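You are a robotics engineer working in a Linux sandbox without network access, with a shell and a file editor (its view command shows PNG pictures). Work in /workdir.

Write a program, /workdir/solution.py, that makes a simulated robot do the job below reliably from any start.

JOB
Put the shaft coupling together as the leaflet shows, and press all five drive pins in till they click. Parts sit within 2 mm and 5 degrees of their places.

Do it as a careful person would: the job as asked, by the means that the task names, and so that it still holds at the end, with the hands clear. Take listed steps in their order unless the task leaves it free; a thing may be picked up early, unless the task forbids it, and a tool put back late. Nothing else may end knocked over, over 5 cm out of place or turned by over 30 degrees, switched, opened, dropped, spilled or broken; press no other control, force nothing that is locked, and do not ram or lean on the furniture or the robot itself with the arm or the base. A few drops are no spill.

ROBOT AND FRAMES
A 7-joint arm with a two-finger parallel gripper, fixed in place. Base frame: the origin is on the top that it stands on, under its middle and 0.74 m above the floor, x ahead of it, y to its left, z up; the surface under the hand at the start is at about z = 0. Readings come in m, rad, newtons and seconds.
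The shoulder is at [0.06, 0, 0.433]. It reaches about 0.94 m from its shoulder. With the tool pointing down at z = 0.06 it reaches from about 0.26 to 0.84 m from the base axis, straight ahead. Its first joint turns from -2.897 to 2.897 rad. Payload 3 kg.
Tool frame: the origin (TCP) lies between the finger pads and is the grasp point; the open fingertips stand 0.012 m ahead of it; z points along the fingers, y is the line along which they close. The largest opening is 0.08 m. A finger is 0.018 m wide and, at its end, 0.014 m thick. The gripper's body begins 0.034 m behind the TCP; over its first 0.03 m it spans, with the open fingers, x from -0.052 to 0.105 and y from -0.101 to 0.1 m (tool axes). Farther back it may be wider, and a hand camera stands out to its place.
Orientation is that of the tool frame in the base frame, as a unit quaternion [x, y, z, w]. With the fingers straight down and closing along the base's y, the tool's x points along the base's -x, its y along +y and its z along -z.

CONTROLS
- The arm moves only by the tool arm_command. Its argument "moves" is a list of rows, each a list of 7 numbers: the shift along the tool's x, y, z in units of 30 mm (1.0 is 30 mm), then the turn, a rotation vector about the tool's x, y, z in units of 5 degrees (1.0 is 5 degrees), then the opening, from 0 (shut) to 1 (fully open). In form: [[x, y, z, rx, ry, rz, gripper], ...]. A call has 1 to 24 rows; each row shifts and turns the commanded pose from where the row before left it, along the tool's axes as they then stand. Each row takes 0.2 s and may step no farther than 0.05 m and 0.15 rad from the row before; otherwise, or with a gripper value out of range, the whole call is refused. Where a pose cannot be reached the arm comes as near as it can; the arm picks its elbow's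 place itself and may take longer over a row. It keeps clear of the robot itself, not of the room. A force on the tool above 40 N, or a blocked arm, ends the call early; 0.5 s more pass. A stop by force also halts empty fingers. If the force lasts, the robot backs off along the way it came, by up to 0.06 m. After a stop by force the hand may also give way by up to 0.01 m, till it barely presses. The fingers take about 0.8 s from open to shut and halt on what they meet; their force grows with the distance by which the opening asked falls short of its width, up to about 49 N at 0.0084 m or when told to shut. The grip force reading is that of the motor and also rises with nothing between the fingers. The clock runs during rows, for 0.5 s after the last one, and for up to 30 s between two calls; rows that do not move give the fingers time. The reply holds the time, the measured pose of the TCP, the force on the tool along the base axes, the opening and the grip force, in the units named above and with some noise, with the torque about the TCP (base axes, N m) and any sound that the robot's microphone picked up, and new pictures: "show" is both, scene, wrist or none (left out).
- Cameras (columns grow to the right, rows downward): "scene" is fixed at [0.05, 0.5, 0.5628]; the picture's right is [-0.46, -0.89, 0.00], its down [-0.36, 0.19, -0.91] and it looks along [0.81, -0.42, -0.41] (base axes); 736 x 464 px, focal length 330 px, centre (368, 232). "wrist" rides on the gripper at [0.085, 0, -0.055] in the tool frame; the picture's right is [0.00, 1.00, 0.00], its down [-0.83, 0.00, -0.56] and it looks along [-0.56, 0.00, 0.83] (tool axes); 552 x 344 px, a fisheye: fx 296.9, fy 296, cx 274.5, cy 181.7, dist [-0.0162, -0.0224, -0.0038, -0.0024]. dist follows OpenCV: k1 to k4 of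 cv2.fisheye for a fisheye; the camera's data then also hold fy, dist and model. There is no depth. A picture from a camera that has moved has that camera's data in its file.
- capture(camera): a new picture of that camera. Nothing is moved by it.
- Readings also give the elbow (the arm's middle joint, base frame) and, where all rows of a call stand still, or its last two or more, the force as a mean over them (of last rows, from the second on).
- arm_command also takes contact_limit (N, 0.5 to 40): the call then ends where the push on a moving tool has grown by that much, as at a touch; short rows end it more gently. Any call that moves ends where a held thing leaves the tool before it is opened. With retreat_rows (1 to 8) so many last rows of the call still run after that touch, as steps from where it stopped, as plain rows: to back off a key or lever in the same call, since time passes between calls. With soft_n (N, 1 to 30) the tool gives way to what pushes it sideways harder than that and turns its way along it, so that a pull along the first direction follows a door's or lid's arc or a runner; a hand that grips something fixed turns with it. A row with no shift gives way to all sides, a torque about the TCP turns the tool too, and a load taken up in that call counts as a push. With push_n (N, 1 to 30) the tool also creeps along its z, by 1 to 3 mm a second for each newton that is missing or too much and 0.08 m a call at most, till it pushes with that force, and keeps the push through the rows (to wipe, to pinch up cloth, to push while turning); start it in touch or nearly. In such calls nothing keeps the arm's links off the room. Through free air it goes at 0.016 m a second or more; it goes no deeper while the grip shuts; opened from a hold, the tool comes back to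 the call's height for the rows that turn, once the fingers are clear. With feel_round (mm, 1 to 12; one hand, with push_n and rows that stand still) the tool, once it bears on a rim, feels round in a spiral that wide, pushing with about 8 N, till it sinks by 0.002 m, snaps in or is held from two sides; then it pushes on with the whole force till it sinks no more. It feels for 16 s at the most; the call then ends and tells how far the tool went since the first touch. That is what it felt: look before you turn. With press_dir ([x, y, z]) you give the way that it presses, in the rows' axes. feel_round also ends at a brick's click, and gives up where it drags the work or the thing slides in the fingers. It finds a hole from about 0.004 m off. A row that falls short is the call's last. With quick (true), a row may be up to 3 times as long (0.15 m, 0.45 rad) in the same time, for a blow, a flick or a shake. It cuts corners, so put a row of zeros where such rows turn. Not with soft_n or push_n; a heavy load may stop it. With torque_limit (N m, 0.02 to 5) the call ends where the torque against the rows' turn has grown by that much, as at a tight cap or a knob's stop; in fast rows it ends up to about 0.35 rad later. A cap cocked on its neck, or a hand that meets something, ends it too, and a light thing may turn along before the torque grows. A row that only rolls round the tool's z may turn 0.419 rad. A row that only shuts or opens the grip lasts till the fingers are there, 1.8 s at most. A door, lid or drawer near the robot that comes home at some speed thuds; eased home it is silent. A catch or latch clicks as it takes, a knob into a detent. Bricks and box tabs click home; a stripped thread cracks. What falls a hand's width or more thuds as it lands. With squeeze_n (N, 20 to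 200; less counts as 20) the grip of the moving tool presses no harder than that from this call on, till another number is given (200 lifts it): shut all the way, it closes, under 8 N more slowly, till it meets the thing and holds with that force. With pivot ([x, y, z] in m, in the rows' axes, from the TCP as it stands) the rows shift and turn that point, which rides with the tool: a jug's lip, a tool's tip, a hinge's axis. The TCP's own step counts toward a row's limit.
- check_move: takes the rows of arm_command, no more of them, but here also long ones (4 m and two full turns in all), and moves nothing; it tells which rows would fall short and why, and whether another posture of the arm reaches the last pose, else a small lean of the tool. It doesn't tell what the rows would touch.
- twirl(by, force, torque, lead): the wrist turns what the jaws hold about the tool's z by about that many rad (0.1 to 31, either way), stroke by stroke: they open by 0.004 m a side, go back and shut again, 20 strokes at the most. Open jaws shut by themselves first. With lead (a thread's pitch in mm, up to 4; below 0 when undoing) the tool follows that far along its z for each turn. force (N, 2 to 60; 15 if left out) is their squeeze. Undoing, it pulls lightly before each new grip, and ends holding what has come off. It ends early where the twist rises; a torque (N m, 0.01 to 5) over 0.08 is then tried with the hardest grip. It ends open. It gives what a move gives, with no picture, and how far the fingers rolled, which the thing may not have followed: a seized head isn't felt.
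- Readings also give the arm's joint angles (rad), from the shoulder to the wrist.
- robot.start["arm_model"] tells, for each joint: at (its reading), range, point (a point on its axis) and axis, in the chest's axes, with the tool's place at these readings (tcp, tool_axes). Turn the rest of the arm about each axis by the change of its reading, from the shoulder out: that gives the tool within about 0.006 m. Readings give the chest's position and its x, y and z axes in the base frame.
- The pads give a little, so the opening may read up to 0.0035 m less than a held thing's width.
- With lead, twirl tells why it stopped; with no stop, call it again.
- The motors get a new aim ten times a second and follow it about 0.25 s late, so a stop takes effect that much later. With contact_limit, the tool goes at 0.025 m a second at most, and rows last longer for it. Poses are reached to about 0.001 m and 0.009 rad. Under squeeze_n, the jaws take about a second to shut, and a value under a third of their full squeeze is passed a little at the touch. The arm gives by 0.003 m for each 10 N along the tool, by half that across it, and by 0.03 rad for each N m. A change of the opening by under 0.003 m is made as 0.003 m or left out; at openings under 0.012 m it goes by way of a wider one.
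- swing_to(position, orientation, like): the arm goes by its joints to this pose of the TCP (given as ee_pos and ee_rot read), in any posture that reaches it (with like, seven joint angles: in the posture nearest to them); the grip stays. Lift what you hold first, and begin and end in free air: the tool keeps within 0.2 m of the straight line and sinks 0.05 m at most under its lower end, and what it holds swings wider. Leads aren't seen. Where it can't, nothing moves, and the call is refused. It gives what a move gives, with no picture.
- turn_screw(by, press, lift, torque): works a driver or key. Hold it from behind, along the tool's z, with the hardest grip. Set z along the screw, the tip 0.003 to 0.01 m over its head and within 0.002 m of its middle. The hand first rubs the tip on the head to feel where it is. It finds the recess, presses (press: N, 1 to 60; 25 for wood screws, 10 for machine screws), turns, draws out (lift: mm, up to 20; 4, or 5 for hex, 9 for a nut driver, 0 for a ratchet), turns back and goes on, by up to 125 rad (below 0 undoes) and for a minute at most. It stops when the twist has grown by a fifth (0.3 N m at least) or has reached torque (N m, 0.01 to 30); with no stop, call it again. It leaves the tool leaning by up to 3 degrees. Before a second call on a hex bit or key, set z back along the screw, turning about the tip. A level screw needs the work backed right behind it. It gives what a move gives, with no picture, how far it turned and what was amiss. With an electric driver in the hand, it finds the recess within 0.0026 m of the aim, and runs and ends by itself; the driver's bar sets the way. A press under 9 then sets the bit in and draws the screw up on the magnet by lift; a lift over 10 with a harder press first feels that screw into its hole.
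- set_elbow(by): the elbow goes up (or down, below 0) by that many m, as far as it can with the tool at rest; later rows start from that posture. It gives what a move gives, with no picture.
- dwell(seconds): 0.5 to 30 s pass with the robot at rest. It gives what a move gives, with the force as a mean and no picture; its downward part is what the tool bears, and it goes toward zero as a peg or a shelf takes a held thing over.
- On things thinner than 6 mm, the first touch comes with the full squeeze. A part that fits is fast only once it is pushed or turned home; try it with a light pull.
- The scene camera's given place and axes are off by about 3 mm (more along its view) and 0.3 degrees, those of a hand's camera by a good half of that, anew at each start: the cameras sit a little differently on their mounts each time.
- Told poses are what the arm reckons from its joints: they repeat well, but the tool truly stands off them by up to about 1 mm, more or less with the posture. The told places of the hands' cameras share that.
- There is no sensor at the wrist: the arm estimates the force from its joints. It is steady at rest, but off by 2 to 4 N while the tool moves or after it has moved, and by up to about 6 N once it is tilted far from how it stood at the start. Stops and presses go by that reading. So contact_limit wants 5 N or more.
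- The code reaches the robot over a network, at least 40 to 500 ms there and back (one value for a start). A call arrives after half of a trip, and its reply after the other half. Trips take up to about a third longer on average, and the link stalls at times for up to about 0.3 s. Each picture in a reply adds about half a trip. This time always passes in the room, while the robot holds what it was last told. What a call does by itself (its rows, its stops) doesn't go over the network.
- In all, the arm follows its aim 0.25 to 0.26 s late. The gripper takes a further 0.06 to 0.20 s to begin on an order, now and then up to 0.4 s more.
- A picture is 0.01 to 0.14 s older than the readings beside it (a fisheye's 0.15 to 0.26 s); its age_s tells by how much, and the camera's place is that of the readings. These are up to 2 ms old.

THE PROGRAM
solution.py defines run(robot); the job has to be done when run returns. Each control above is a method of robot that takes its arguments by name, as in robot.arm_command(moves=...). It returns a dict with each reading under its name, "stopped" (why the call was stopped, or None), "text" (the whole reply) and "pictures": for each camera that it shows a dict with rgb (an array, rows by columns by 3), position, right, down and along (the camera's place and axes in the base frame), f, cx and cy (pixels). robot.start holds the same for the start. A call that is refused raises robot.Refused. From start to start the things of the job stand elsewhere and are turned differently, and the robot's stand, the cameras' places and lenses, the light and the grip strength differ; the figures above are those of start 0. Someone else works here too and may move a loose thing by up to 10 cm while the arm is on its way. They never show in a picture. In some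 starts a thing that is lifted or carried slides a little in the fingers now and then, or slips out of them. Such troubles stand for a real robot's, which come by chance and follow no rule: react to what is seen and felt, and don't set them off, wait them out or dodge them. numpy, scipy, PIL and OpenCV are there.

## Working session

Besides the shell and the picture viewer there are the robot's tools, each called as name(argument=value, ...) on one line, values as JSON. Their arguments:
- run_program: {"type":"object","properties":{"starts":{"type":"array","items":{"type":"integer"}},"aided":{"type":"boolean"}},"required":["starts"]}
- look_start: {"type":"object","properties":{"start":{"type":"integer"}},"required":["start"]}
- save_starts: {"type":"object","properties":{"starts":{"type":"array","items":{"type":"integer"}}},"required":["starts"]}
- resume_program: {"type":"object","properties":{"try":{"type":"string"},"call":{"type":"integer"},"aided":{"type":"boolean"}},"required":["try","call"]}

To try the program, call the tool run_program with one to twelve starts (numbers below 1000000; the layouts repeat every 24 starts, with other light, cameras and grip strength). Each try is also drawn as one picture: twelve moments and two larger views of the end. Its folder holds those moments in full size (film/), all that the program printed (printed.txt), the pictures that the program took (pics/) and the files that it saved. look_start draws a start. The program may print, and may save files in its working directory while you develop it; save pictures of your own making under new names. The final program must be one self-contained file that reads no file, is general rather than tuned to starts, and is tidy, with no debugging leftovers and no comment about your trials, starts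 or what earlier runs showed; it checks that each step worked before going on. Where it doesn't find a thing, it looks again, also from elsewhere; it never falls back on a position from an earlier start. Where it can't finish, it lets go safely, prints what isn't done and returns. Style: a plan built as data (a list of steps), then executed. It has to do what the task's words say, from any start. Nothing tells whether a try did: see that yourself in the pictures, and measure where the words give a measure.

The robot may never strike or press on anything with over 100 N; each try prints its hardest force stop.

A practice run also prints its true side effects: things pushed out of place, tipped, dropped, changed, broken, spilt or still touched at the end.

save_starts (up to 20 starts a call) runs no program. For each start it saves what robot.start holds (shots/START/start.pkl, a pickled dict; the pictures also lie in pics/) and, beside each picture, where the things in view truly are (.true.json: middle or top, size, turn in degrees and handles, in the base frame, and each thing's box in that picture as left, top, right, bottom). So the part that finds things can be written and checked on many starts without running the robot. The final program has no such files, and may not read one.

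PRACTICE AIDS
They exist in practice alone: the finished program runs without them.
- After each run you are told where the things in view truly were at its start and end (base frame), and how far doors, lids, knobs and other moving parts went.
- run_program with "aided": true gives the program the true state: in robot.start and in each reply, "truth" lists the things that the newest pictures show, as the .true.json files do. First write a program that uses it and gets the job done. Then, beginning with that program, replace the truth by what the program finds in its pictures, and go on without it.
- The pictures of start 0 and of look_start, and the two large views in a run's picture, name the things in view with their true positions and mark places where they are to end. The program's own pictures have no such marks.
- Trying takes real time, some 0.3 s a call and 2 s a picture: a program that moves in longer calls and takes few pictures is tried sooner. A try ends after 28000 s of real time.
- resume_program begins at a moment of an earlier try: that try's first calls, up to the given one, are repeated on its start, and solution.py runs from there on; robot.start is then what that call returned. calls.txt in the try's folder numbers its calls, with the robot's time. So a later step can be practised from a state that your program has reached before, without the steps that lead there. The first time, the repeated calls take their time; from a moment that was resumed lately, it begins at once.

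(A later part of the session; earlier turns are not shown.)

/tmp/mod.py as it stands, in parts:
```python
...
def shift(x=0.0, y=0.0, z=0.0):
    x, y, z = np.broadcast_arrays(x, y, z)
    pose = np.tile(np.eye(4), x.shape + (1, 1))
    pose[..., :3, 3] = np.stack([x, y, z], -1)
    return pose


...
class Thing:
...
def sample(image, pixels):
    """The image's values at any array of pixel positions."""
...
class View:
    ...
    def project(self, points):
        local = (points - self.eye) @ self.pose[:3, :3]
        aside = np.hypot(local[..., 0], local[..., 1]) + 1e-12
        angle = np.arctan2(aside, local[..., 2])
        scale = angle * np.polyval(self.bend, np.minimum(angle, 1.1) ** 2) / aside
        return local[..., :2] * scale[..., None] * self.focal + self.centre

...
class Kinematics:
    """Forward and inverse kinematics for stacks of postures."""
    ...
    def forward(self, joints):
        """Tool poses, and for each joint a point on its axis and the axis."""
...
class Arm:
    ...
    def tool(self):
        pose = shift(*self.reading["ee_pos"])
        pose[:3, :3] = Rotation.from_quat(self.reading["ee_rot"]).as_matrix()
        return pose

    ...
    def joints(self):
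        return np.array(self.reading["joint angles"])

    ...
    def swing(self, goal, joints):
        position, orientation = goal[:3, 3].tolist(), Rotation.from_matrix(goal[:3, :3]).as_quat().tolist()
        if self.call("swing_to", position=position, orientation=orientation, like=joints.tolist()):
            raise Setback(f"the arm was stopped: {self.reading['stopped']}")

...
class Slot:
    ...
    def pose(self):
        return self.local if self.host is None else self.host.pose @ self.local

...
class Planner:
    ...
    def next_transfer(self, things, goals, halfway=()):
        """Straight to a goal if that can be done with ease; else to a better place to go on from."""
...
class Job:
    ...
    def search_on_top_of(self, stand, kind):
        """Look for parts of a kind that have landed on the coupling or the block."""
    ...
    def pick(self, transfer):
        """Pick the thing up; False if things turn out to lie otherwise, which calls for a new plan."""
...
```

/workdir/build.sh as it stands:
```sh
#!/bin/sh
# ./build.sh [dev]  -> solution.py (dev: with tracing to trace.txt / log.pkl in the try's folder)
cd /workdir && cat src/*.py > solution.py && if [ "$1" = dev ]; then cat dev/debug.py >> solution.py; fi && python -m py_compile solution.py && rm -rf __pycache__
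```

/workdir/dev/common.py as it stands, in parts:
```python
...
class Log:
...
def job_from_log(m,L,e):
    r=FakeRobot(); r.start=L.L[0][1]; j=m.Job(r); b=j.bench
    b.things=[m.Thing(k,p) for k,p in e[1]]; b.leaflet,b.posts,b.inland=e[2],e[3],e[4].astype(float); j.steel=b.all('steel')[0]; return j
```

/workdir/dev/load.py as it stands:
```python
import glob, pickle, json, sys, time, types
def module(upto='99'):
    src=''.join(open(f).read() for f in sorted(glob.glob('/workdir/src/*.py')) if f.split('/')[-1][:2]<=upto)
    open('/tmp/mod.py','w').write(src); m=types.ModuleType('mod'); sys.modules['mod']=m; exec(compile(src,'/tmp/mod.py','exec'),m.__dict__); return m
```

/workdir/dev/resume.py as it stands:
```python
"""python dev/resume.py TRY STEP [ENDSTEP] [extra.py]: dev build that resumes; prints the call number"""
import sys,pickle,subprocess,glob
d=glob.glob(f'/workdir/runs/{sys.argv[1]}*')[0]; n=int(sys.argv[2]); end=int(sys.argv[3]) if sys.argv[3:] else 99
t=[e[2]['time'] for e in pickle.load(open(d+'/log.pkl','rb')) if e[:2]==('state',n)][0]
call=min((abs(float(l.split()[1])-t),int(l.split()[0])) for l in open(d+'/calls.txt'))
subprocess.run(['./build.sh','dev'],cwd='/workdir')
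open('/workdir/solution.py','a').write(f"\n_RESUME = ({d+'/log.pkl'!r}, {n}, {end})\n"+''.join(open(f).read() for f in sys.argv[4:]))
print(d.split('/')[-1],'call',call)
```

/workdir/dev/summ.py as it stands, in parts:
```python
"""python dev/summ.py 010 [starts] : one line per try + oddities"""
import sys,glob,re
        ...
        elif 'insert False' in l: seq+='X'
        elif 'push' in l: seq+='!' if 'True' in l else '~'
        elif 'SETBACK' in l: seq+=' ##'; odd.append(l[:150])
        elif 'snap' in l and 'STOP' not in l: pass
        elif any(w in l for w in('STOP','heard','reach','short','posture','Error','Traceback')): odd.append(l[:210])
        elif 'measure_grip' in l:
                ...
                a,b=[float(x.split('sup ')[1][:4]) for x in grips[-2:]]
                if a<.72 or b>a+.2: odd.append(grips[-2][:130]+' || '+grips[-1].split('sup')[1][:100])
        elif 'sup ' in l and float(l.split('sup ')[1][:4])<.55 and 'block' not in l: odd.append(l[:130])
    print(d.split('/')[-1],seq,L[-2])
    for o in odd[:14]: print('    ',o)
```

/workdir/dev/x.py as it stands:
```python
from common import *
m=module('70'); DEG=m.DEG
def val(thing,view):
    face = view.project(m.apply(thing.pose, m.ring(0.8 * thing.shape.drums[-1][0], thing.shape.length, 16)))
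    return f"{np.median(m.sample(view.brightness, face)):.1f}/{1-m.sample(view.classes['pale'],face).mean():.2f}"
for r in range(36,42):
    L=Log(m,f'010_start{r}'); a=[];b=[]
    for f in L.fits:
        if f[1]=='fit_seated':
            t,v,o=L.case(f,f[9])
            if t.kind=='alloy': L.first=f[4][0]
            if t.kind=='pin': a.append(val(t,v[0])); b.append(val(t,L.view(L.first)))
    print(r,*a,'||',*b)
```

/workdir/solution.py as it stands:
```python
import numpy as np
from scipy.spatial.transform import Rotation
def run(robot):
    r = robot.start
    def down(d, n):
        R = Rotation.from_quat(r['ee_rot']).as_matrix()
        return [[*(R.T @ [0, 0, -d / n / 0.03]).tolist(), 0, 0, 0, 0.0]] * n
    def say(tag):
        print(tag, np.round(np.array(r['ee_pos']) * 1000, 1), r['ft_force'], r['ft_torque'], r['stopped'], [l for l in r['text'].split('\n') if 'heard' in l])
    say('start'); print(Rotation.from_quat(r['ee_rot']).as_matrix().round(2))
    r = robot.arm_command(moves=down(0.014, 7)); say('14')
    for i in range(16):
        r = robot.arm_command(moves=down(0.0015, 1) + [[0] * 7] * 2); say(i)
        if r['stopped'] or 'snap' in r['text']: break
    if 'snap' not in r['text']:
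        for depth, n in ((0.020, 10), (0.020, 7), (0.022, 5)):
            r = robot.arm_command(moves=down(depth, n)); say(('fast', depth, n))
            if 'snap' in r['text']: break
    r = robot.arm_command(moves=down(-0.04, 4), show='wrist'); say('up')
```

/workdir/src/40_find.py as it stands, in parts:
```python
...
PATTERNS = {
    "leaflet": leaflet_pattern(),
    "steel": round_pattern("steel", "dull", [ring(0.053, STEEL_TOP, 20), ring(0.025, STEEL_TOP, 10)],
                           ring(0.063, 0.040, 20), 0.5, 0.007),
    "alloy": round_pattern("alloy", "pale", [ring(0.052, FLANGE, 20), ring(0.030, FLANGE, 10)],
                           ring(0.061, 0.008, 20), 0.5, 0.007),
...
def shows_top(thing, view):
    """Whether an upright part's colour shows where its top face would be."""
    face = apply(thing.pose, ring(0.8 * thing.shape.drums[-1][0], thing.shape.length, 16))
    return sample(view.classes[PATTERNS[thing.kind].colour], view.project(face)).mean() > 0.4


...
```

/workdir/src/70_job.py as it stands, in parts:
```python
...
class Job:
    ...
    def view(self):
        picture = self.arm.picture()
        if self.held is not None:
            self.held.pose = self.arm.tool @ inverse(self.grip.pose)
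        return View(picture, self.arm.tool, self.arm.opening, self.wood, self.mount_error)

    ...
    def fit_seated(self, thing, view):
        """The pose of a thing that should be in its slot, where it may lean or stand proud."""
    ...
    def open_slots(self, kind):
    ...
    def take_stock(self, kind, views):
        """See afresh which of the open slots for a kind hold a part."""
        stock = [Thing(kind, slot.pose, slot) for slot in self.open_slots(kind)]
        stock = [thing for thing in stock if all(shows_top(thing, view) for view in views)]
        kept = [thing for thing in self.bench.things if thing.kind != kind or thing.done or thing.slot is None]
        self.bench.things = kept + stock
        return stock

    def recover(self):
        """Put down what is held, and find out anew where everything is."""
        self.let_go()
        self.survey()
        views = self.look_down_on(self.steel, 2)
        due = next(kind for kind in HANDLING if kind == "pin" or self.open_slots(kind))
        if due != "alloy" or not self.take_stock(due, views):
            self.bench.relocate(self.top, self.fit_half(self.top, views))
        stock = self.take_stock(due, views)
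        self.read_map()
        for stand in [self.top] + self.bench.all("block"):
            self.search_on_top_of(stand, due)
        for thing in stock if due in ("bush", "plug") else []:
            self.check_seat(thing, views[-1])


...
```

```bash
cd /workdir; python - <<'E'
p='src/40_find.py'; s=open(p).read()
s=s.replace('''    return sample(view.classes[PATTERNS[thing.kind].colour], view.project(face)).mean() > 0.4
''','''    colour = "dull" if thing.kind == "pin" else PATTERNS[thing.kind].colour     # a pin's head is shiny
    return sample(view.classes[colour], view.project(face)).mean() > 0.45
''')
open(p,'w').write(s)
p='src/70_job.py'; s=open(p).read()
def swap(a,b,new):
    global s
    i=s.index(a); j=s.index(b,i) if b else len(s); s=s[:i]+new+s[j:]
swap('        stock = [Thing(kind, slot.pose','    def recover','''        self.bench.things = [t for t in self.bench.things if t.kind != kind or t.done or t.slot is None]
        stock = []
        for slot in self.open_slots(kind):
            thing = Thing(kind, slot.pose, slot)
            with suppress(Setback):
                if all(shows_top(thing, view) for view in views):
                    self.fit_seated(thing, views[0])
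                    stock.append(thing)
        self.bench.things += stock
        return stock

''')
open(p,'w').write(s)
E
sed -i "s/1-m.sample(view.classes\['pale'\],face).mean()/m.sample(view.classes['dull'],face).mean()/" dev/x.py; cd dev;  OMP_NUM_THREADS=1 python x.py
```

```text
36 -0.6/0.95 -0.2/0.93 -0.4/0.99 -0.7/1.00 -0.8/1.00 || 0.3/0.15 0.4/0.12 0.0/0.14 0.1/0.08 0.4/0.13
37 ||
38 -1.2/1.00 -1.0/1.00 || 0.0/0.14 0.4/0.25
39 -1.1/1.00 -1.1/1.00 || 0.1/0.17 0.4/0.14
40 -1.1/1.00 -1.0/1.00 -0.5/1.00 -0.5/0.96 -0.4/0.97 -0.7/1.00 || 0.5/0.08 0.4/0.10 -0.0/0.43 0.4/0.25 0.1/0.09 0.5/0.09
41 -0.8/1.00 -1.0/1.00 -0.6/0.99 -0.6/1.00 -0.7/0.96 -0.3/0.96 || 0.3/0.15 0.3/0.13 0.1/0.26 0.0/0.14 0.0/0.16 0.3/0.13
```

```bash
cd /workdir; sed -i 's/view.project(face)).mean() > 0.45/view.project(face)).mean() > 0.6/' src/40_find.py; cat > dev/x.py <<'E'
from common import *
m=module('70'); L=Log(m,'010_start37'); DEG=m.DEG
j=job_from_log(m,L,[e for e in L.L if e[0]=='map'][3]); b=j.bench; P=j.planner
t=[x for x in b.all('bush') if x.pose[2,3]<.01][0]
for xy in ((.247,.802),(.25,.82),(.2,.82),(.26,.84)):
    t.pose=m.shift(*xy); t0=time.time()
    tr=P.next_transfer([t],j.open_slots('bush')[:1]); print(tr and (tr.cost,np.degrees(np.arcsin(tr.pick.work[2,0])),tr.pick.work[2,3],tr.slot.host is not None),time.time()-t0)
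E
cd dev;  OMP_NUM_THREADS=1 python x.py; cd ..; ./build.sh dev; python -m pyflakes solution.py 2>&1 | head
```

```text
(np.float64(6.402962348121778), np.float64(20.0), np.float64(0.025354492739361918), True) 13.09428334236145
(np.float64(5.0959690953826975), np.float64(29.999999999999996), np.float64(0.025892304845413265), True) 10.872026443481445
None 6.6417553424835205
None 6.869528770446777
python3.13: No module named pyflakes
```

run_program(starts=[37,42,43,44,45,46,47,25,29,32,33,35], aided=true)

```text
start 37: the program ran to its end; ended at 1251 s after 629 calls; force stops 4, the hardest at 46 N; side effects: none; picture: runs/013_start37/film.png
truly, at the start (base frame, m): steel coupling half middle [0.154, 0.718, 0.023], turned 86.0 degrees; centring plug middle [0.214, 0.574, 0.02], turned 143.0 degrees; alloy coupling half middle [0.218, 0.235, 0.019], turned 58.0 degrees; buffer bush middle [0.153, 0.561, 0.01], turned -2.0 degrees; buffer bush middle [0.303, 0.629, 0.01], turned 17.0 degrees; buffer bush middle [0.247, 0.802, 0.01], turned 90.0 degrees; buffer bush middle [0.269, 0.503, 0.01], turned -104.0 degrees; buffer bush middle [0.368, 0.42, 0.01], turned 96.0 degrees; drive pin middle [0.13, 0.488, 0.008], turned 40.0 degrees; drive pin middle [0.358, 0.048, 0.008], turned 14.0 degrees; drive pin middle [0.435, 0.116, 0.008], turned 163.0 degrees; drive pin middle [0.478, 0.184, 0.008], turned -14.0 degrees; drive pin middle [0.333, 0.35, 0.008], turned 38.0 degrees
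truly, at the end (base frame, m): steel coupling half middle [0.153, 0.717, 0.023], turned 83.0 degrees; centring plug middle [0.153, 0.717, 0.048], turned 153.0 degrees; alloy coupling half middle [0.153, 0.717, 0.069], turned 83.0 degrees; drive pin middle [0.158, 0.757, 0.052], turned -81.0 degrees; drive pin middle [0.117, 0.734, 0.052], turned -178.0 degrees; drive pin middle [0.192, 0.725, 0.053], turned 63.0 degrees; drive pin middle [0.125, 0.688, 0.052], turned -23.0 degrees; drive pin middle [0.172, 0.682, 0.052], turned -41.0 degrees
press pin 2 till it clicks: the pin doesn't click home
set pin 3 into its hole: the robot finds no way there
set pin 3 into its hole: the arm was stopped: the held thing left the tool; the commanded pose is now the measured one
press pin 4 till it clicks: the pin doesn't click home
set pin 5 into its hole: the arm was stopped: the held thing left the tool; the commanded pose is now the measured one
The coupling is assembled and all five pins have clicked.

start 42: the program ran to its end; ended at 747 s after 394 calls; force stops 0; side effects: none; picture: runs/013_start42/film.png
truly, at the start (base frame, m): steel coupling half middle [0.226, 0.292, 0.023], turned 138.0 degrees; centring plug middle [0.346, 0.44, 0.02], turned -89.0 degrees; alloy coupling half middle [0.3, -0.064, 0.019], turned 21.0 degrees; buffer bush middle [0.287, 0.457, 0.01], turned 31.0 degrees; buffer bush middle [0.26, 0.589, 0.01], turned 23.0 degrees; buffer bush middle [0.41, 0.619, 0.01], turned 37.0 degrees; buffer bush middle [0.261, 0.661, 0.01], turned -81.0 degrees; buffer bush middle [0.377, 0.72, 0.01], turned 168.0 degrees; drive pin middle [0.459, 0.441, 0.008], turned -120.0 degrees; drive pin middle [0.372, 0.205, 0.008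], turned -5.0 degrees; drive pin middle [0.303, 0.07, 0.008], turned 140.0 degrees; drive pin middle [0.473, 0.276, 0.008], turned 5.0 degrees; drive pin middle [0.457, -0.053, 0.008], turned -19.0 degrees
truly, at the end (base frame, m): steel coupling half middle [0.226, 0.292, 0.023], turned 138.0 degrees; centring plug middle [0.226, 0.292, 0.048], turned -115.0 degrees; alloy coupling half middle [0.226, 0.292, 0.069], turned 138.0 degrees; drive pin middle [0.234, 0.253, 0.052], turned 66.0 degrees; drive pin middle [0.266, 0.288, 0.052], turned 3.0 degrees; drive pin middle [0.196, 0.319, 0.052], turned 124.0 degrees; drive pin middle [0.242, 0.329, 0.052], turned 74.0 degrees; drive pin middle [0.191, 0.272, 0.052], turned 39.0 degrees; pin block middle [0.446, 0.13, 0.013], turned -87.0 degrees; shaft coupling leaflet middle [0.613, 0.317, 0.133], turned -89.0 degrees
The coupling is assembled and all five pins have clicked.

start 43: the program ran to its end; ended at 1929 s after 881 calls; force stops 0; side effects: none; picture: runs/013_start43/film.png
truly, at the start (base frame, m): steel coupling half middle [0.725, 0.28, 0.023], turned 47.0 degrees; centring plug middle [0.406, 0.105, 0.02], turned -139.0 degrees; alloy coupling half middle [0.291, -0.133, 0.019], turned -25.0 degrees; buffer bush middle [0.602, 0.258, 0.01], turned 95.0 degrees; buffer bush middle [0.626, 0.456, 0.01], turned -9.0 degrees; buffer bush middle [0.669, 0.186, 0.01], turned 172.0 degrees; buffer bush middle [0.582, 0.048, 0.01], turned 98.0 degrees; buffer bush middle [0.846, 0.249, 0.01], turned 16.0 degrees; drive pin middle [0.814, 0.147, 0.008], turned 136.0 degrees; drive pin middle [0.619, -0.011, 0.008], turned -98.0 degrees; drive pin middle [0.552, -0.133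, 0.008], turned -152.0 degrees; drive pin middle [0.631, 0.114, 0.008], turned 4.0 degrees; drive pin middle [0.465, 0.012, 0.008], turned 123.0 degrees; pin block middle [0.488, -0.12, 0.013], turned -135.0 degrees; shaft coupling leaflet middle [0.802, -0.079, 0.133], turned -134.0 degrees; rust guard aerosol can middle [0.439, -0.509, 0.095], turned -155.0 degrees
truly, at the end (base frame, m): steel coupling half middle [0.79, 0.329, 0.023], turned 50.0 degrees; centring plug middle [0.79, 0.329, 0.048], turned 83.0 degrees; alloy coupling half middle [0.79, 0.329, 0.069], turned 50.0 degrees; buffer bush middle [0.787, 0.289, 0.04], turned 86.0 degrees; buffer bush middle [0.751, 0.32, 0.04], turned 69.0 degrees; buffer bush middle [0.769, 0.363, 0.04], turned -176.0 degrees; drive pin middle [0.827, 0.314, 0.063], turned -162.0 degrees; drive pin middle [0.816, 0.359, 0.052], turned -110.0 degrees; drive pin middle [0.552, -0.133, 0.008], turned -152.0 degrees; drive pin middle [0.631, 0.114, 0.008], turned 4.0 degrees; paint marker middle [1.122, 0.219, 0.007], turned -160.0 degrees; shaft coupling leaflet middle [0.802, -0.079, 0.133], turned -134.0 degrees
put bush 1 into a pocket: the steel isn't where it was
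put bush 1 into a pocket: the arm was stopped: the held thing left the tool; the commanded pose is now the measured one
put the alloy half on, keyway over keyway: the robot finds no way there
set pin 1 into its hole: the robot finds no way there
set pin 1 into its hole: the arm was stopped: the held thing left the tool; the commanded pose is now the measured one
set pin 1 into its hole: the robot finds no way there
press pin 2 till it clicks: the pin doesn't click home
press pin 2 till it clicks: the pin doesn't click home
press pin 2 till it clicks: the pin doesn't click home
press pin 2 till it clicks: the pin doesn't click home
press pin 2 till it clicks: the pin doesn't click home
press pin 2 till it clicks: the pin doesn't click home
Not done: press pin 2 till it clicks; set pin 3 into its hole; press pin 3 till it clicks; set pin 4 into its hole; press pin 4 till it clicks; set pin 5 into its hole; press pin 5 till it clicks; move clear

start 44: the program ran to its end; ended at 1061 s after 532 calls; force stops 1, the hardest at 42 N; side effects: none; picture: runs/013_start44/film.png
truly, at the start (base frame, m): steel coupling half middle [0.276, 0.472, 0.023], turned 83.0 degrees; centring plug middle [0.26, 0.261, 0.02], turned -163.0 degrees; alloy coupling half middle [0.211, 0.086, 0.019], turned 170.0 degrees; buffer bush middle [0.28, 0.346, 0.01], turned 59.0 degrees; buffer bush middle [0.328, 0.761, 0.01], turned 87.0 degrees; buffer bush middle [0.266, 0.725, 0.01], turned 56.0 degrees; buffer bush middle [0.461, 0.677, 0.01], turned -87.0 degrees; buffer bush middle [0.352, 0.615, 0.01], turned 126.0 degrees; drive pin middle [0.455, 0.467, 0.008], turned 65.0 degrees; drive pin middle [0.464, 0.422, 0.008], turned -31.0 degrees; drive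 pin middle [0.464, 0.389, 0.008], turned 58.0 degrees; drive pin middle [0.319, 0.187, 0.008], turned -96.0 degrees; drive pin middle [0.414, 0.41, 0.008], turned 179.0 degrees
truly, at the end (base frame, m): steel coupling half middle [0.276, 0.472, 0.023], turned 84.0 degrees; centring plug middle [0.276, 0.472, 0.048], turned -155.0 degrees; alloy coupling half middle [0.276, 0.472, 0.069], turned 84.0 degrees; drive pin middle [0.296, 0.437, 0.052], turned -40.0 degrees; drive pin middle [0.315, 0.48, 0.052], turned 33.0 degrees; drive pin middle [0.28, 0.512, 0.052], turned 94.0 degrees; drive pin middle [0.239, 0.488, 0.052], turned 120.0 degrees; drive pin middle [0.249, 0.442, 0.052], turned 80.0 degrees; shaft coupling leaflet middle [0.619, 0.417, 0.133], turned -89.0 degrees; pin block middle [0.43, 0.21, 0.013], turned -90.0 degrees
set pin 2 into its hole: the arm was stopped: the held thing left the tool; the commanded pose is now the measured one
set pin 2 into its hole: the robot finds no way there
The coupling is assembled and all five pins have clicked.

start 45: the program ran to its end; ended at 1009 s after 456 calls; force stops 0; side effects: none; picture: runs/013_start45/film.png
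truly, at the start (base frame, m): steel coupling half middle [0.595, 0.093, 0.023], turned -55.0 degrees; centring plug middle [0.442, 0.093, 0.02], turned 46.0 degrees; alloy coupling half middle [0.283, -0.078, 0.019], turned -153.0 degrees; buffer bush middle [0.584, 0.322, 0.01], turned -173.0 degrees; buffer bush middle [0.647, 0.18, 0.01], turned 64.0 degrees; buffer bush middle [0.747, 0.118, 0.01], turned 101.0 degrees; buffer bush middle [0.685, 0.289, 0.01], turned 149.0 degrees; buffer bush middle [0.593, 0.233, 0.01], turned -74.0 degrees; drive pin middle [0.709, 0.048, 0.008], turned -131.0 degrees; drive pin middle [0.555, -0.194, 0.008], turned 102.0 degrees; drive pin middle [0.556, -0.144, 0.008], turned 37.0 degrees; drive pin middle [0.466, 0.179, 0.008], turned -77.0 degrees; drive pin middle [0.351, 0.048, 0.008], turned 78.0 degrees
truly, at the end (base frame, m): steel coupling half middle [0.595, 0.093, 0.023], turned -55.0 degrees; centring plug middle [0.595, 0.093, 0.048], turned 80.0 degrees; alloy coupling half middle [0.595, 0.093, 0.069], turned -55.0 degrees; buffer bush middle [0.633, 0.105, 0.04], turned 164.0 degrees; drive pin middle [0.709, 0.048, 0.008], turned -131.0 degrees; drive pin middle [0.618, 0.061, 0.052], turned -85.0 degrees; drive pin middle [0.571, 0.061, 0.052], turned -156.0 degrees; drive pin middle [0.595, 0.133, 0.052], turned 98.0 degrees; drive pin middle [0.557, 0.106, 0.052], turned 140.0 degrees; shaft coupling leaflet middle [0.854, 0.011, 0.133], turned -137.0 degrees; pin block middle [0.487, -0.146, 0.013], turned -129.0 degrees
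set pin 5 into its hole: no way to take a pin to its place
set pin 5 into its hole: no way to take a pin to its place
set pin 5 into its hole: no way to take a pin to its place
set pin 5 into its hole: no way to take a pin to its place
set pin 5 into its hole: no way to take a pin to its place
set pin 5 into its hole: no way to take a pin to its place
Not done: set pin 5 into its hole; press pin 5 till it clicks; move clear

start 46: the program ran to its end; ended at 1175 s after 551 calls; force stops 0; side effects: none; picture: runs/013_start46/film.png
truly, at the start (base frame, m): steel coupling half middle [0.527, 0.043, 0.023], turned 41.0 degrees; centring plug middle [0.636, 0.086, 0.02], turned 77.0 degrees; alloy coupling half middle [0.239, 0.049, 0.019], turned -76.0 degrees; buffer bush middle [0.56, -0.055, 0.01], turned -147.0 degrees; buffer bush middle [0.832, -0.001, 0.01], turned 83.0 degrees; buffer bush middle [0.668, 0.322, 0.01], turned 113.0 degrees; buffer bush middle [0.568, 0.156, 0.01], turned -85.0 degrees; buffer bush middle [0.777, 0.058, 0.01], turned -106.0 degrees; drive pin middle [0.411, 0.071, 0.008], turned -101.0 degrees; drive pin middle [0.389, -0.153, 0.008], turned -14.0 degrees; drive pin middle [0.436, -0.01, 0.008], turned -83.0 degrees; drive pin middle [0.254, -0.316, 0.008], turned -162.0 degrees; drive pin middle [0.243, -0.24, 0.008], turned -106.0 degrees; pin block middle [0.417, -0.191, 0.013], turned -135.0 degrees; shaft coupling leaflet middle [0.654, -0.199, 0.133], turned -138.0 degrees; rust guard aerosol can middle [0.368, -0.58, 0.095], turned -155.0 degrees
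truly, at the end (base frame, m): steel coupling half middle [0.527, 0.043, 0.023], turned 41.0 degrees; centring plug middle [0.527, 0.043, 0.048], turned 73.0 degrees; alloy coupling half middle [0.527, 0.043, 0.069], turned 41.0 degrees; drive pin middle [0.511, 0.08, 0.052], turned 46.0 degrees; drive pin middle [0.557, 0.069, 0.052], turned 14.0 degrees; drive pin middle [0.561, 0.022, 0.052], turned -7.0 degrees; drive pin middle [0.487, 0.04, 0.052], turned 174.0 degrees; drive pin middle [0.518, 0.004, 0.052], turned -91.0 degrees; shaft coupling leaflet middle [0.654, -0.199, 0.133], turned -138.0 degrees; pin block middle [0.417, -0.191, 0.013], turned -135.0 degrees
put bush 5 into a pocket: no way to take a bush to its place
put bush 5 into a pocket: no way to take a bush to its place
set pin 1 into its hole: the arm was stopped: the held thing left the tool; the commanded pose is now the measured one
The coupling is assembled and all five pins have clicked.

start 47: the program ran to its end; ended at 1314 s after 611 calls; force stops 4, the hardest at 56 N; side effects: none; picture: runs/013_start47/film.png
truly, at the start (base frame, m): steel coupling half middle [0.17, 0.333, 0.023], turned -150.0 degrees; centring plug middle [0.226, 0.555, 0.02], turned 109.0 degrees; alloy coupling half middle [0.223, 0.122, 0.019], turned 68.0 degrees; buffer bush middle [0.143, 0.563, 0.01], turned 66.0 degrees; buffer bush middle [0.318, 0.695, 0.01], turned 136.0 degrees; buffer bush middle [0.358, 0.517, 0.01], turned -128.0 degrees; buffer bush middle [0.189, 0.654, 0.01], turned 106.0 degrees; buffer bush middle [0.298, 0.362, 0.01], turned -116.0 degrees; drive pin middle [0.326, 0.081, 0.008], turned 90.0 degrees; drive pin middle [0.285, 0.479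, 0.008], turned 110.0 degrees; drive pin middle [0.404, 0.358, 0.008], turned 68.0 degrees; drive pin middle [0.462, 0.106, 0.008], turned 141.0 degrees; drive pin middle [0.435, 0.227, 0.008], turned 124.0 degrees; pin block middle [0.38, 0.16, 0.013], turned -90.0 degrees
truly, at the end (base frame, m): steel coupling half middle [0.17, 0.333, 0.023], turned -151.0 degrees; centring plug middle [0.17, 0.333, 0.048], turned 137.0 degrees; alloy coupling half middle [0.17, 0.333, 0.069], turned -151.0 degrees; drive pin middle [0.21, 0.328, 0.052], turned 23.0 degrees; drive pin middle [0.135, 0.314, 0.052], turned 38.0 degrees; drive pin middle [0.177, 0.294, 0.052], turned 131.0 degrees; drive pin middle [0.141, 0.36, 0.052], turned 130.0 degrees; drive pin middle [0.187, 0.369, 0.052], turned 61.0 degrees; pin block middle [0.38, 0.16, 0.013], turned -90.0 degrees; shaft coupling leaflet middle [0.582, 0.352, 0.133], turned -89.0 degrees
set pin 1 into its hole: the arm was stopped: the held thing left the tool; the commanded pose is now the measured one
set pin 2 into its hole: the arm was stopped: the held thing left the tool; the commanded pose is now the measured one
set pin 2 into its hole: the arm was stopped: the held thing left the tool; the commanded pose is now the measured one
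press pin 2 till it clicks: the pin doesn't click home
The coupling is assembled and all five pins have clicked.

start 25: the program ran to its end; ended at 1199 s after 562 calls; force stops 1, the hardest at 41 N; side effects: none; picture: runs/013_start25/film.png
truly, at the start (base frame, m): steel coupling half middle [0.627, 0.287, 0.023], turned -78.0 degrees; centring plug middle [0.364, -0.087, 0.02], turned 69.0 degrees; alloy coupling half middle [0.193, -0.052, 0.019], turned 45.0 degrees; buffer bush middle [0.688, 0.176, 0.01], turned -50.0 degrees; buffer bush middle [0.561, -0.034, 0.01], turned -79.0 degrees; buffer bush middle [0.498, 0.059, 0.01], turned -42.0 degrees; buffer bush middle [0.294, 0.033, 0.01], turned -100.0 degrees; buffer bush middle [0.437, 0.002, 0.01], turned -66.0 degrees; drive pin middle [0.67, 0.034, 0.008], turned -7.0 degrees; drive pin middle [0.492, -0.221, 0.008], turned 26.0 degrees; drive pin middle [0.405, -0.276, 0.008], turned -32.0 degrees; drive pin middle [0.268, -0.004, 0.008], turned -158.0 degrees; drive pin middle [0.548, -0.091, 0.008], turned 62.0 degrees; shaft coupling leaflet middle [0.692, -0.197, 0.133], turned -135.0 degrees; pin block middle [0.382, -0.226, 0.013], turned -135.0 degrees
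truly, at the end (base frame, m): steel coupling half middle [0.684, 0.265, 0.023], turned -77.0 degrees; centring plug middle [0.685, 0.265, 0.048], turned 114.0 degrees; alloy coupling half middle [0.684, 0.265, 0.069], turned -77.0 degrees; drive pin middle [0.724, 0.261, 0.052], turned 10.0 degrees; drive pin middle [0.693, 0.226, 0.052], turned -118.0 degrees; drive pin middle [0.65, 0.244, 0.052], turned -149.0 degrees; drive pin middle [0.654, 0.291, 0.052], turned 135.0 degrees; drive pin middle [0.7, 0.301, 0.052], turned -103.0 degrees; paint marker middle [1.016, 0.113, 0.007], turned -160.0 degrees
put bush 1 into a pocket: the steel isn't where it was
put the alloy half on, keyway over keyway: no way to look at the alloy half
put the alloy half on, keyway over keyway: no way to look at the alloy half
put the alloy half on, keyway over keyway: no way to look at the alloy half
The coupling is assembled and all five pins have clicked.

start 29: the program ran to its end; ended at 845 s after 417 calls; force stops 2, the hardest at 42 N; side effects: none; picture: runs/013_start29/film.png
truly, at the start (base frame, m): steel coupling half middle [0.313, 0.407, 0.023], turned 146.0 degrees; centring plug middle [0.18, 0.4, 0.02], turned 142.0 degrees; alloy coupling half middle [0.237, 0.228, 0.019], turned 9.0 degrees; buffer bush middle [0.265, 0.737, 0.01], turned 38.0 degrees; buffer bush middle [0.392, 0.542, 0.01], turned 124.0 degrees; buffer bush middle [0.152, 0.63, 0.01], turned 162.0 degrees; buffer bush middle [0.391, 0.59, 0.01], turned -3.0 degrees; buffer bush middle [0.247, 0.674, 0.01], turned -34.0 degrees; drive pin middle [0.267, 0.532, 0.008], turned -134.0 degrees; drive pin middle [0.198, 0.498, 0.008], turned 121.0 degrees; drive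 pin middle [0.451, 0.362, 0.008], turned 131.0 degrees; drive pin middle [0.335, 0.192, 0.008], turned 36.0 degrees; drive pin middle [0.433, 0.06, 0.008], turned -118.0 degrees
truly, at the end (base frame, m): steel coupling half middle [0.313, 0.407, 0.023], turned 146.0 degrees; centring plug middle [0.313, 0.407, 0.048], turned 123.0 degrees; alloy coupling half middle [0.313, 0.407, 0.069], turned 146.0 degrees; drive pin middle [0.282, 0.382, 0.052], turned 26.0 degrees; drive pin middle [0.28, 0.429, 0.052], turned 161.0 degrees; drive pin middle [0.327, 0.369, 0.052], turned -61.0 degrees; drive pin middle [0.353, 0.408, 0.052], turned 13.0 degrees; drive pin middle [0.324, 0.445, 0.052], turned 67.0 degrees; shaft coupling leaflet middle [0.579, 0.4, 0.133], turned -90.0 degrees; pin block middle [0.38, 0.16, 0.013], turned -90.0 degrees
The coupling is assembled and all five pins have clicked.

start 32: the program ran to its end; ended at 930 s after 433 calls; force stops 0; side effects: none; picture: runs/013_start32/film.png
truly, at the start (base frame, m): steel coupling half middle [0.201, 0.47, 0.023], turned -35.0 degrees; centring plug middle [0.343, 0.221, 0.02], turned 69.0 degrees; alloy coupling half middle [0.219, 0.12, 0.019], turned 148.0 degrees; buffer bush middle [0.458, 0.66, 0.01], turned -29.0 degrees; buffer bush middle [0.436, 0.565, 0.01], turned 42.0 degrees; buffer bush middle [0.307, 0.641, 0.01], turned -96.0 degrees; buffer bush middle [0.342, 0.398, 0.01], turned -71.0 degrees; buffer bush middle [0.488, 0.566, 0.01], turned -110.0 degrees; drive pin middle [0.21, 0.356, 0.008], turned -75.0 degrees; drive pin middle [0.379, 0.581, 0.008], turned 159.0 degrees; drive pin middle [0.427, 0.462, 0.008], turned 28.0 degrees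; drive pin middle [0.499, 0.262, 0.008], turned 72.0 degrees; drive pin middle [0.384, 0.024, 0.008], turned -43.0 degrees; pin block middle [0.43, 0.21, 0.013], turned -90.0 degrees; shaft coupling leaflet middle [0.629, 0.45, 0.133], turned -90.0 degrees
truly, at the end (base frame, m): steel coupling half middle [0.201, 0.47, 0.023], turned -35.0 degrees; centring plug middle [0.201, 0.47, 0.048], turned 93.0 degrees; alloy coupling half middle [0.201, 0.47, 0.069], turned -35.0 degrees; drive pin middle [0.188, 0.508, 0.052], turned 87.0 degrees; drive pin middle [0.161, 0.469, 0.052], turned -154.0 degrees; drive pin middle [0.234, 0.447, 0.052], turned -13.0 degrees; drive pin middle [0.233, 0.494, 0.052], turned 11.0 degrees; drive pin middle [0.189, 0.432, 0.052], turned -69.0 degrees; pin block middle [0.43, 0.21, 0.013], turned -90.0 degrees
set pin 3 into its hole: the pin doesn't show in its place
The coupling is assembled and all five pins have clicked.

start 33: the program ran to its end; ended at 1054 s after 518 calls; force stops 0; side effects: none; picture: runs/013_start33/film.png
truly, at the start (base frame, m): steel coupling half middle [0.474, 0.268, 0.023], turned 86.0 degrees; centring plug middle [0.605, 0.179, 0.02], turned -47.0 degrees; alloy coupling half middle [0.868, 0.127, 0.019], turned -114.0 degrees; buffer bush middle [0.411, 0.377, 0.01], turned -46.0 degrees; buffer bush middle [0.209, 0.212, 0.01], turned 22.0 degrees; buffer bush middle [0.305, -0.018, 0.01], turned 77.0 degrees; buffer bush middle [0.213, 0.335, 0.01], turned -97.0 degrees; buffer bush middle [0.277, 0.133, 0.01], turned -153.0 degrees; drive pin middle [0.488, 0.131, 0.008], turned -140.0 degrees; drive pin middle [0.723, 0.188, 0.008], turned -38.0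 degrees; drive pin middle [0.627, 0.384, 0.008], turned 84.0 degrees; drive pin middle [0.621, 0.305, 0.008], turned -70.0 degrees; drive pin middle [0.747, 0.267, 0.008], turned 47.0 degrees; shaft coupling leaflet middle [0.469, 0.517, 0.133], turned -1.0 degrees; pin block middle [0.762, 0.345, 0.013], turned 4.0 degrees
truly, at the end (base frame, m): steel coupling half middle [0.474, 0.268, 0.023], turned 86.0 degrees; centring plug middle [0.474, 0.268, 0.048], turned -20.0 degrees; alloy coupling half middle [0.474, 0.268, 0.069], turned 86.0 degrees; drive pin middle [0.437, 0.283, 0.052], turned -134.0 degrees; drive pin middle [0.448, 0.237, 0.052], turned -91.0 degrees; drive pin middle [0.477, 0.308, 0.052], turned 67.0 degrees; drive pin middle [0.513, 0.277, 0.052], turned -16.0 degrees; drive pin middle [0.495, 0.234, 0.052], turned -63.0 degrees; shaft coupling leaflet middle [0.469, 0.517, 0.133], turned -1.0 degrees; pin block middle [0.762, 0.345, 0.013], turned 4.0 degrees
set pin 2 into its hole: the arm was stopped: the held thing left the tool; the commanded pose is now the measured one
set pin 3 into its hole: the arm was stopped: stopped in row 3: the held thing left the tool; the commanded pose is now the measured one
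The coupling is assembled and all five pins have clicked.

start 35: the program ran to its end; ended at 827 s after 408 calls; force stops 0; side effects: none; picture: runs/013_start35/film.png
truly, at the start (base frame, m): steel coupling half middle [0.179, 0.431, 0.023], turned 89.0 degrees; centring plug middle [0.316, 0.288, 0.02], turned -56.0 degrees; alloy coupling half middle [0.232, 0.115, 0.019], turned 38.0 degrees; buffer bush middle [0.31, 0.459, 0.01], turned -143.0 degrees; buffer bush middle [0.365, 0.374, 0.01], turned -75.0 degrees; buffer bush middle [0.295, 0.61, 0.01], turned -106.0 degrees; buffer bush middle [0.4, 0.27, 0.01], turned 174.0 degrees; buffer bush middle [0.185, 0.653, 0.01], turned -139.0 degrees; drive pin middle [0.419, 0.452, 0.008], turned 150.0 degrees; drive pin middle [0.349, -0.083, 0.008], turned -19.0 degrees; drive pin middle [0.137, 0.272, 0.008], turned -177.0 degrees; drive pin middle [0.446, 0.356, 0.008], turned 34.0 degrees; drive pin middle [0.47, -0.056, 0.008], turned 54.0 degrees
truly, at the end (base frame, m): steel coupling half middle [0.179, 0.431, 0.023], turned 89.0 degrees; centring plug middle [0.179, 0.431, 0.048], turned -41.0 degrees; alloy coupling half middle [0.179, 0.431, 0.069], turned 88.0 degrees; drive pin middle [0.141, 0.444, 0.052], turned 135.0 degrees; drive pin middle [0.202, 0.398, 0.052], turned -42.0 degrees; drive pin middle [0.18, 0.471, 0.052], turned 39.0 degrees; drive pin middle [0.155, 0.399, 0.052], turned 51.0 degrees; drive pin middle [0.217, 0.442, 0.052], turned 17.0 degrees; shaft coupling leaflet middle [0.579, 0.3, 0.133], turned -90.0 degrees
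The coupling is assembled and all five pins have clicked.
```

```bash
cd /workdir; python - <<'E'
p='dev/summ.py'; s=open(p).read()
s=s.replace("elif 'push' in l: seq+=","elif l.split()[1:2]==['STEP']: pass\n        elif 'REFUSED' in l: seq+='R'\n        elif ' push ' in l: seq+=").replace("odd.append(l[:150])","odd.append(l[:100])").replace("odd.append(l[:210])","odd.append(l[:150])").replace("if a<.72 or b>a+.2: odd.append(grips[-2][:130]+' || '+grips[-1].split('sup')[1][:100])","if a<.65 or b>a+.25: odd.append(grips[-2][:120]+' || '+grips[-1].split('sup')[1][:90])").replace("for o in odd[:14]","for o in odd[:int(__import__('os').environ.get('N',14))]")
open(p,'w').write(s)
E
N=0 python dev/summ.py 013; grep -h REFUSED runs/013_*/trace.txt | sed 's/swing_to was refused: //' | cut -c1-190 | awk 'NR%3==1' | head -16
```

```text
013_start25  b b. b b b b g a p p! p>B18 p p! p>B43 p! p>B43 p! p>B12 p? p! [1199] END cpu 304 real 2531
013_start29  b b b b b g a p p! p>B12 p! p>B12 p.! p>B43 p! p>B43 p! [845] END cpu 122 real 1904
013_start32  b b b b b g a p! p>B18 p..! p p! p>B43 p! p>B12 p? p! [930] END cpu 138 real 1957
013_start33  b b b b b g a p>B43 p! p>B43 p p>B18 p! p>B43 p ## pRRR! p>B12 p? p.! p>B43 p! [1054] END cpu 214 real 2201
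013_start35  b b b b b g a p>B18 p? p p! p>B12 p! p.! p>B18 p! p>B18 p? p! [827] END cpu 129 real 1804
013_start37  b... b. b.. b b g a p p! p~! p>B18 pRRRRRR ## p! p>B43 pRRR~! p>B43 p p.! [1250] END cpu 247 real 2562
013_start42  b b b b b g a p p! p>B12 p p! p! p.! p>B43 p! [747] END cpu 125 real 1739
013_start43  b b b.... b. b b. b>B22 b.... g aRRRRRRRR a p pRRRRRR ## p pRRRRRR p p! p>B12 p p~~~~~~ [1929] END cpu 560 real 3811
013_start44  b b b b.... b.. g a p! p>B12 p pRRRRRR p! p>B43 p! p>B18 p! p>B43 p? p! [1061] END cpu 213 real 2233
013_start45  b b? b b b.. b g a p! p! p! p.! [1009] END cpu 245 real 2088
013_start46  b b b b... b g a p>B18 pRR pRRRR! p>B43 p? p! p>B12 p! p>B43 p! p>B12 p! [1175] END cpu 296 real 2450
013_start47  b. b b b b g a p>B18 p p p! p>B43 p p>B18 p p~! p>B18 p! p>B43 p! p>B18 p! [1314] END cpu 289 real 2648
[821]     REFUSED it found no way there; nothing moved [ 1.86  0.83 -1.05  2.49 -0.01  0.77  0.65] [ 2.63  1.12 -1.62  2.55  0.4   0.71  1.25]
[690]     REFUSED it found no way there; nothing moved [ 1.57  0.7  -0.24  2.19  1.38  0.27  0.16] [ 2.26  0.97 -0.59  1.94  1.08 -0.12 -0.04]
[693]     REFUSED it found no way there; nothing moved [ 1.49  0.51 -0.18  2.32  1.06  0.24  0.42] [ 2.26  0.97 -0.59  1.94  1.08 -0.12 -0.04]
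[920]     REFUSED it found no way there; nothing moved [0.99 0.63 0.01 2.38 1.94 0.73 0.17] [ 1.36  0.72 -0.03  1.85  1.44  0.52 -2.14]
[674]     REFUSED it found no way there; nothing moved [ 0.27  0.33 -0.25  2.74  2.21 -0.23 -0.43] [ 0.34  0.58 -0.17  2.2   1.37  0.12  0.1 ]
[676]     REFUSED it found no way there; nothing moved [-0.06  0.12 -0.01  2.71  2.46 -0.43 -0.82] [ 0.11  0.4  -0.    2.2   1.55  0.01 -0.17]
[680]     REFUSED it found no way there; nothing moved [-0.11  0.03  0.    2.69  2.57 -0.51 -0.98] [ 0.1   0.24 -0.    2.47  1.71 -0.1  -1.7 ]
[868]     REFUSED it found no way there; nothing moved [ 0.33  0.83 -0.04  1.44  0.71  0.71  1.57] [ 0.46  1.04 -0.03  1.35 -0.18  0.24 -2.83]
[870]     REFUSED it found no way there; nothing moved [ 0.36  0.64 -0.09  1.44  0.62  0.89  1.7 ] [ 0.46  1.04 -0.03  1.35 -0.18  0.24 -2.83]
[1007]     REFUSED it found no way there; nothing moved [ 0.33  0.84 -0.05  1.42  0.73  0.75  1.57] [ 0.29  1.05  0.17  1.35 -0.16  0.23 -3.22]
[1010]     REFUSED it found no way there; nothing moved [ 0.35  0.65 -0.1   1.41  0.65  0.93  1.71] [ 0.29  1.05  0.17  1.35 -0.16  0.23 -3.22]
[568]     REFUSED it found no way there; nothing moved [ 1.64  0.59  0.04  2.37 -2.37  0.48 -0.26] [ 1.39  0.16 -0.1   2.63 -2.24  0.59 -3.5 ]
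[572]     REFUSED it found no way there; nothing moved [ 1.6   0.22  0.03  2.53 -2.06  0.33 -0.63] [ 1.39  0.36 -0.07  2.56 -2.34  0.68 -3.33]
[625]     REFUSED it found no way there; nothing moved [ 0.64  0.46  0.    2.42 -2.29  0.59 -0.28] [ 0.23  0.26 -0.06  2.65 -2.43  0.49 -3.36]
[724]     REFUSED it found no way there; nothing moved [ 0.68  0.2  -0.02  2.43 -1.9   0.46 -0.73] [ 0.23  0.26 -0.06  2.65 -2.43  0.49 -3.37]
```

```bash
cd /workdir; cat > dev/probe_swing.py <<'E'

import pickle
CASES = {44: [1.39, 0.16, -0.1, 2.63, -2.24, 0.59, -3.5], 43: [0.46, 1.04, -0.03, 1.35, -0.18, 0.24, -2.83], 37: [2.26, 0.97, -0.59, 1.94, 1.08, -0.12, -0.04]}
FROM = {44: 1.64, 43: .33, 37: 1.57}
def run(robot):
    np.set_printoptions(precision=2, suppress=True, linewidth=200)
    arm = Arm(robot); n = min(FROM, key=lambda k: abs(FROM[k] - arm.joints[0])); end = np.array(CASES[n])
    K = Kinematics(pickle.load(open(f'/workdir/runs/013_start{n}/log.pkl', 'rb'))[0][1]); start = arm.joints
    def go(q, tag):
        try: arm.swing(K.forward(q[None])[0][0], q); print(tag, 'ok', arm.joints - q if np.abs(arm.joints - q).max() > .05 else '', arm.tool[:3, 3]); return True
        except Setback as e: print(tag, 'NO', str(e)[22:60], K.forward(q[None])[0][0][:3, 3])
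    go(end, 'direct')
    for i, q in enumerate(np.linspace(start, end, 7)[1:]): go(q, i)
    if go(start, 'back'): go(end, 'again')
E
cat src/[1-5]*.py dev/probe_swing.py > solution.py; for a in "44 56[4-9]" "43 86[4-9]" "37 6\(8[7-9]\|9[01]\)"; do set -- $a; grep " $2\.[0-9] s" runs/013_start$1/calls.txt | tr '\n' ';'; echo; done
```

```text
294 565.1 s arm_command;295 566.1 s arm_command;296 567.6 s arm_command;297 569.8 s swing_to;
395 865.0 s arm_command;396 867.5 s swing_to;
353 688.3 s swing_to;354 690.1 s swing_to;
```

resume_program(try="013_start44", call=296)

```text
start 44: the program ran to its end; ended at 578 s after 8 calls; force stops 1, the hardest at 42 N; side effects: pc pin4 is still touched; picture: runs/014_start44/film.png
truly, at the start (base frame, m): steel coupling half middle [0.276, 0.472, 0.023], turned 83.0 degrees; centring plug middle [0.26, 0.261, 0.02], turned -163.0 degrees; alloy coupling half middle [0.211, 0.086, 0.019], turned 170.0 degrees; buffer bush middle [0.28, 0.346, 0.01], turned 59.0 degrees; buffer bush middle [0.328, 0.761, 0.01], turned 87.0 degrees; buffer bush middle [0.266, 0.725, 0.01], turned 56.0 degrees; buffer bush middle [0.461, 0.677, 0.01], turned -87.0 degrees; buffer bush middle [0.352, 0.615, 0.01], turned 126.0 degrees; drive pin middle [0.455, 0.467, 0.008], turned 65.0 degrees; drive pin middle [0.464, 0.422, 0.008], turned -31.0 degrees; drive pin middle [0.464, 0.389, 0.008], turned 58.0 degrees; drive pin middle [0.319, 0.187, 0.008], turned -96.0 degrees; drive pin middle [0.414, 0.41, 0.008], turned 179.0 degrees
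truly, at the end (base frame, m): steel coupling half middle [0.276, 0.472, 0.023], turned 84.0 degrees; alloy coupling half middle [0.275, 0.472, 0.069], turned 83.0 degrees; drive pin middle [0.455, 0.467, 0.008], turned 65.0 degrees; drive pin middle [0.465, 0.423, 0.008], turned 35.0 degrees; drive pin middle [0.464, 0.389, 0.008], turned 58.0 degrees; drive pin middle [0.239, 0.488, 0.052], turned 119.0 degrees; drive pin middle [0.222, 0.42, 0.185], turned 84.0 degrees; pin block middle [0.43, 0.21, 0.013], turned -90.0 degrees; shaft coupling leaflet middle [0.619, 0.417, 0.133], turned -89.0 degrees
direct NO it found no way there; nothing moved [0.22 0.41 0.2 ]
0 ok  [0.05 0.45 0.09]
1 ok  [0.09 0.45 0.12]
2 ok  [0.12 0.45 0.14]
3 ok  [0.16 0.44 0.16]
4 ok [ 0.06 -0.   -0.06 -0.   -0.01 -0.02  0.02] [0.19 0.43 0.18]
5 ok  [0.22 0.42 0.2 ]
back NO it found no way there; nothing moved [0.02 0.45 0.07]
```

resume_program(try="013_start37", call=354)

```text
start 37: the program ran to its end; ended at 698 s after 9 calls; force stops 1, the hardest at 40 N; side effects: pc pin3 is still touched; picture: runs/015_start37/film.png
truly, at the start (base frame, m): steel coupling half middle [0.154, 0.718, 0.023], turned 86.0 degrees; centring plug middle [0.214, 0.574, 0.02], turned 143.0 degrees; alloy coupling half middle [0.218, 0.235, 0.019], turned 58.0 degrees; buffer bush middle [0.153, 0.561, 0.01], turned -2.0 degrees; buffer bush middle [0.303, 0.629, 0.01], turned 17.0 degrees; buffer bush middle [0.247, 0.802, 0.01], turned 90.0 degrees; buffer bush middle [0.269, 0.503, 0.01], turned -104.0 degrees; buffer bush middle [0.368, 0.42, 0.01], turned 96.0 degrees; drive pin middle [0.13, 0.488, 0.008], turned 40.0 degrees; drive pin middle [0.358, 0.048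, 0.008], turned 14.0 degrees; drive pin middle [0.435, 0.116, 0.008], turned 163.0 degrees; drive pin middle [0.478, 0.184, 0.008], turned -14.0 degrees; drive pin middle [0.333, 0.35, 0.008], turned 38.0 degrees
truly, at the end (base frame, m): steel coupling half middle [0.152, 0.717, 0.023], turned 81.0 degrees; centring plug middle [0.152, 0.717, 0.048], turned 152.0 degrees; alloy coupling half middle [0.152, 0.717, 0.069], turned 81.0 degrees; buffer bush middle [0.171, 0.682, 0.04], turned -94.0 degrees; buffer bush middle [0.124, 0.689, 0.04], turned 119.0 degrees; drive pin middle [0.158, 0.757, 0.052], turned -82.0 degrees; drive pin middle [0.116, 0.735, 0.052], turned -179.0 degrees; drive pin middle [0.435, 0.116, 0.008], turned 163.0 degrees; drive pin middle [0.233, 0.485, 0.052], turned 117.0 degrees; drive pin middle [0.333, 0.35, 0.008], turned 38.0 degrees; pin block middle [0.38, 0.21, 0.013], turned -90.0 degrees; shaft coupling leaflet middle [0.56, 0.478, 0.133], turned -91.0 degrees
direct NO it found no way there; nothing moved [0.11 0.66 0.15]
0 ok [-0.05 -0.01  0.05  0.   -0.03 -0.03  0.01] [0.23 0.5  0.07]
1 ok  [0.22 0.53 0.08]
2 ok  [0.21 0.56 0.09]
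3 ok  [0.18 0.59 0.11]
4 ok [ 0.   -0.   -0.01  0.01 -0.06  0.    0.05] [0.15 0.63 0.13]
5 NO it found no way there; nothing moved [0.11 0.66 0.15]
back ok  [0.24 0.48 0.07]
again NO it found no way there; nothing moved [0.11 0.66 0.15]
```

resume_program(try="013_start43", call=396)

```text
start 43: the program ran to its end; ended at 873 s after 8 calls; force stops 0; side effects: pc pin1 is still touched; picture: runs/016_start43/film.png
truly, at the start (base frame, m): steel coupling half middle [0.725, 0.28, 0.023], turned 47.0 degrees; centring plug middle [0.406, 0.105, 0.02], turned -139.0 degrees; alloy coupling half middle [0.291, -0.133, 0.019], turned -25.0 degrees; buffer bush middle [0.602, 0.258, 0.01], turned 95.0 degrees; buffer bush middle [0.626, 0.456, 0.01], turned -9.0 degrees; buffer bush middle [0.669, 0.186, 0.01], turned 172.0 degrees; buffer bush middle [0.582, 0.048, 0.01], turned 98.0 degrees; buffer bush middle [0.846, 0.249, 0.01], turned 16.0 degrees; drive pin middle [0.814, 0.147, 0.008], turned 136.0 degrees; drive pin middle [0.619, -0.011, 0.008], turned -98.0 degrees; drive pin middle [0.552, -0.133, 0.008], turned -152.0 degrees; drive pin middle [0.631, 0.114, 0.008], turned 4.0 degrees; drive pin middle [0.465, 0.012, 0.008], turned 123.0 degrees; pin block middle [0.488, -0.12, 0.013], turned -135.0 degrees; shaft coupling leaflet middle [0.802, -0.079, 0.133], turned -134.0 degrees; rust guard aerosol can middle [0.439, -0.509, 0.095], turned -155.0 degrees
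truly, at the end (base frame, m): steel coupling half middle [0.79, 0.33, 0.023], turned 47.0 degrees; centring plug middle [0.79, 0.33, 0.048], turned 80.0 degrees; alloy coupling half middle [0.79, 0.329, 0.069], turned 48.0 degrees; buffer bush middle [0.785, 0.29, 0.04], turned 84.0 degrees; buffer bush middle [0.77, 0.365, 0.04], turned -178.0 degrees; buffer bush middle [0.826, 0.313, 0.04], turned -79.0 degrees; buffer bush middle [0.817, 0.359, 0.04], turned -118.0 degrees; drive pin middle [0.814, 0.147, 0.008], turned 136.0 degrees; drive pin middle [0.796, 0.351, 0.136], turned -149.0 degrees; paint marker middle [1.122, 0.219, 0.007], turned -160.0 degrees; shaft coupling leaflet middle [0.802, -0.079, 0.133], turned -134.0 degrees
direct NO it found no way there; nothing moved [0.8  0.35 0.16]
0 ok  [0.78 0.27 0.2 ]
1 ok  [0.79 0.28 0.19]
2 ok  [0.8  0.29 0.18]
3 ok  [0.8  0.3  0.17]
4 ok [-0.02 -0.    0.02  0.   -0.05  0.    0.04] [0.8  0.33 0.17]
5 ok [-0.03  0.    0.03 -0.   -0.06  0.    0.04] [0.8  0.35 0.16]
back NO it found no way there; nothing moved [0.78 0.27 0.22]
```

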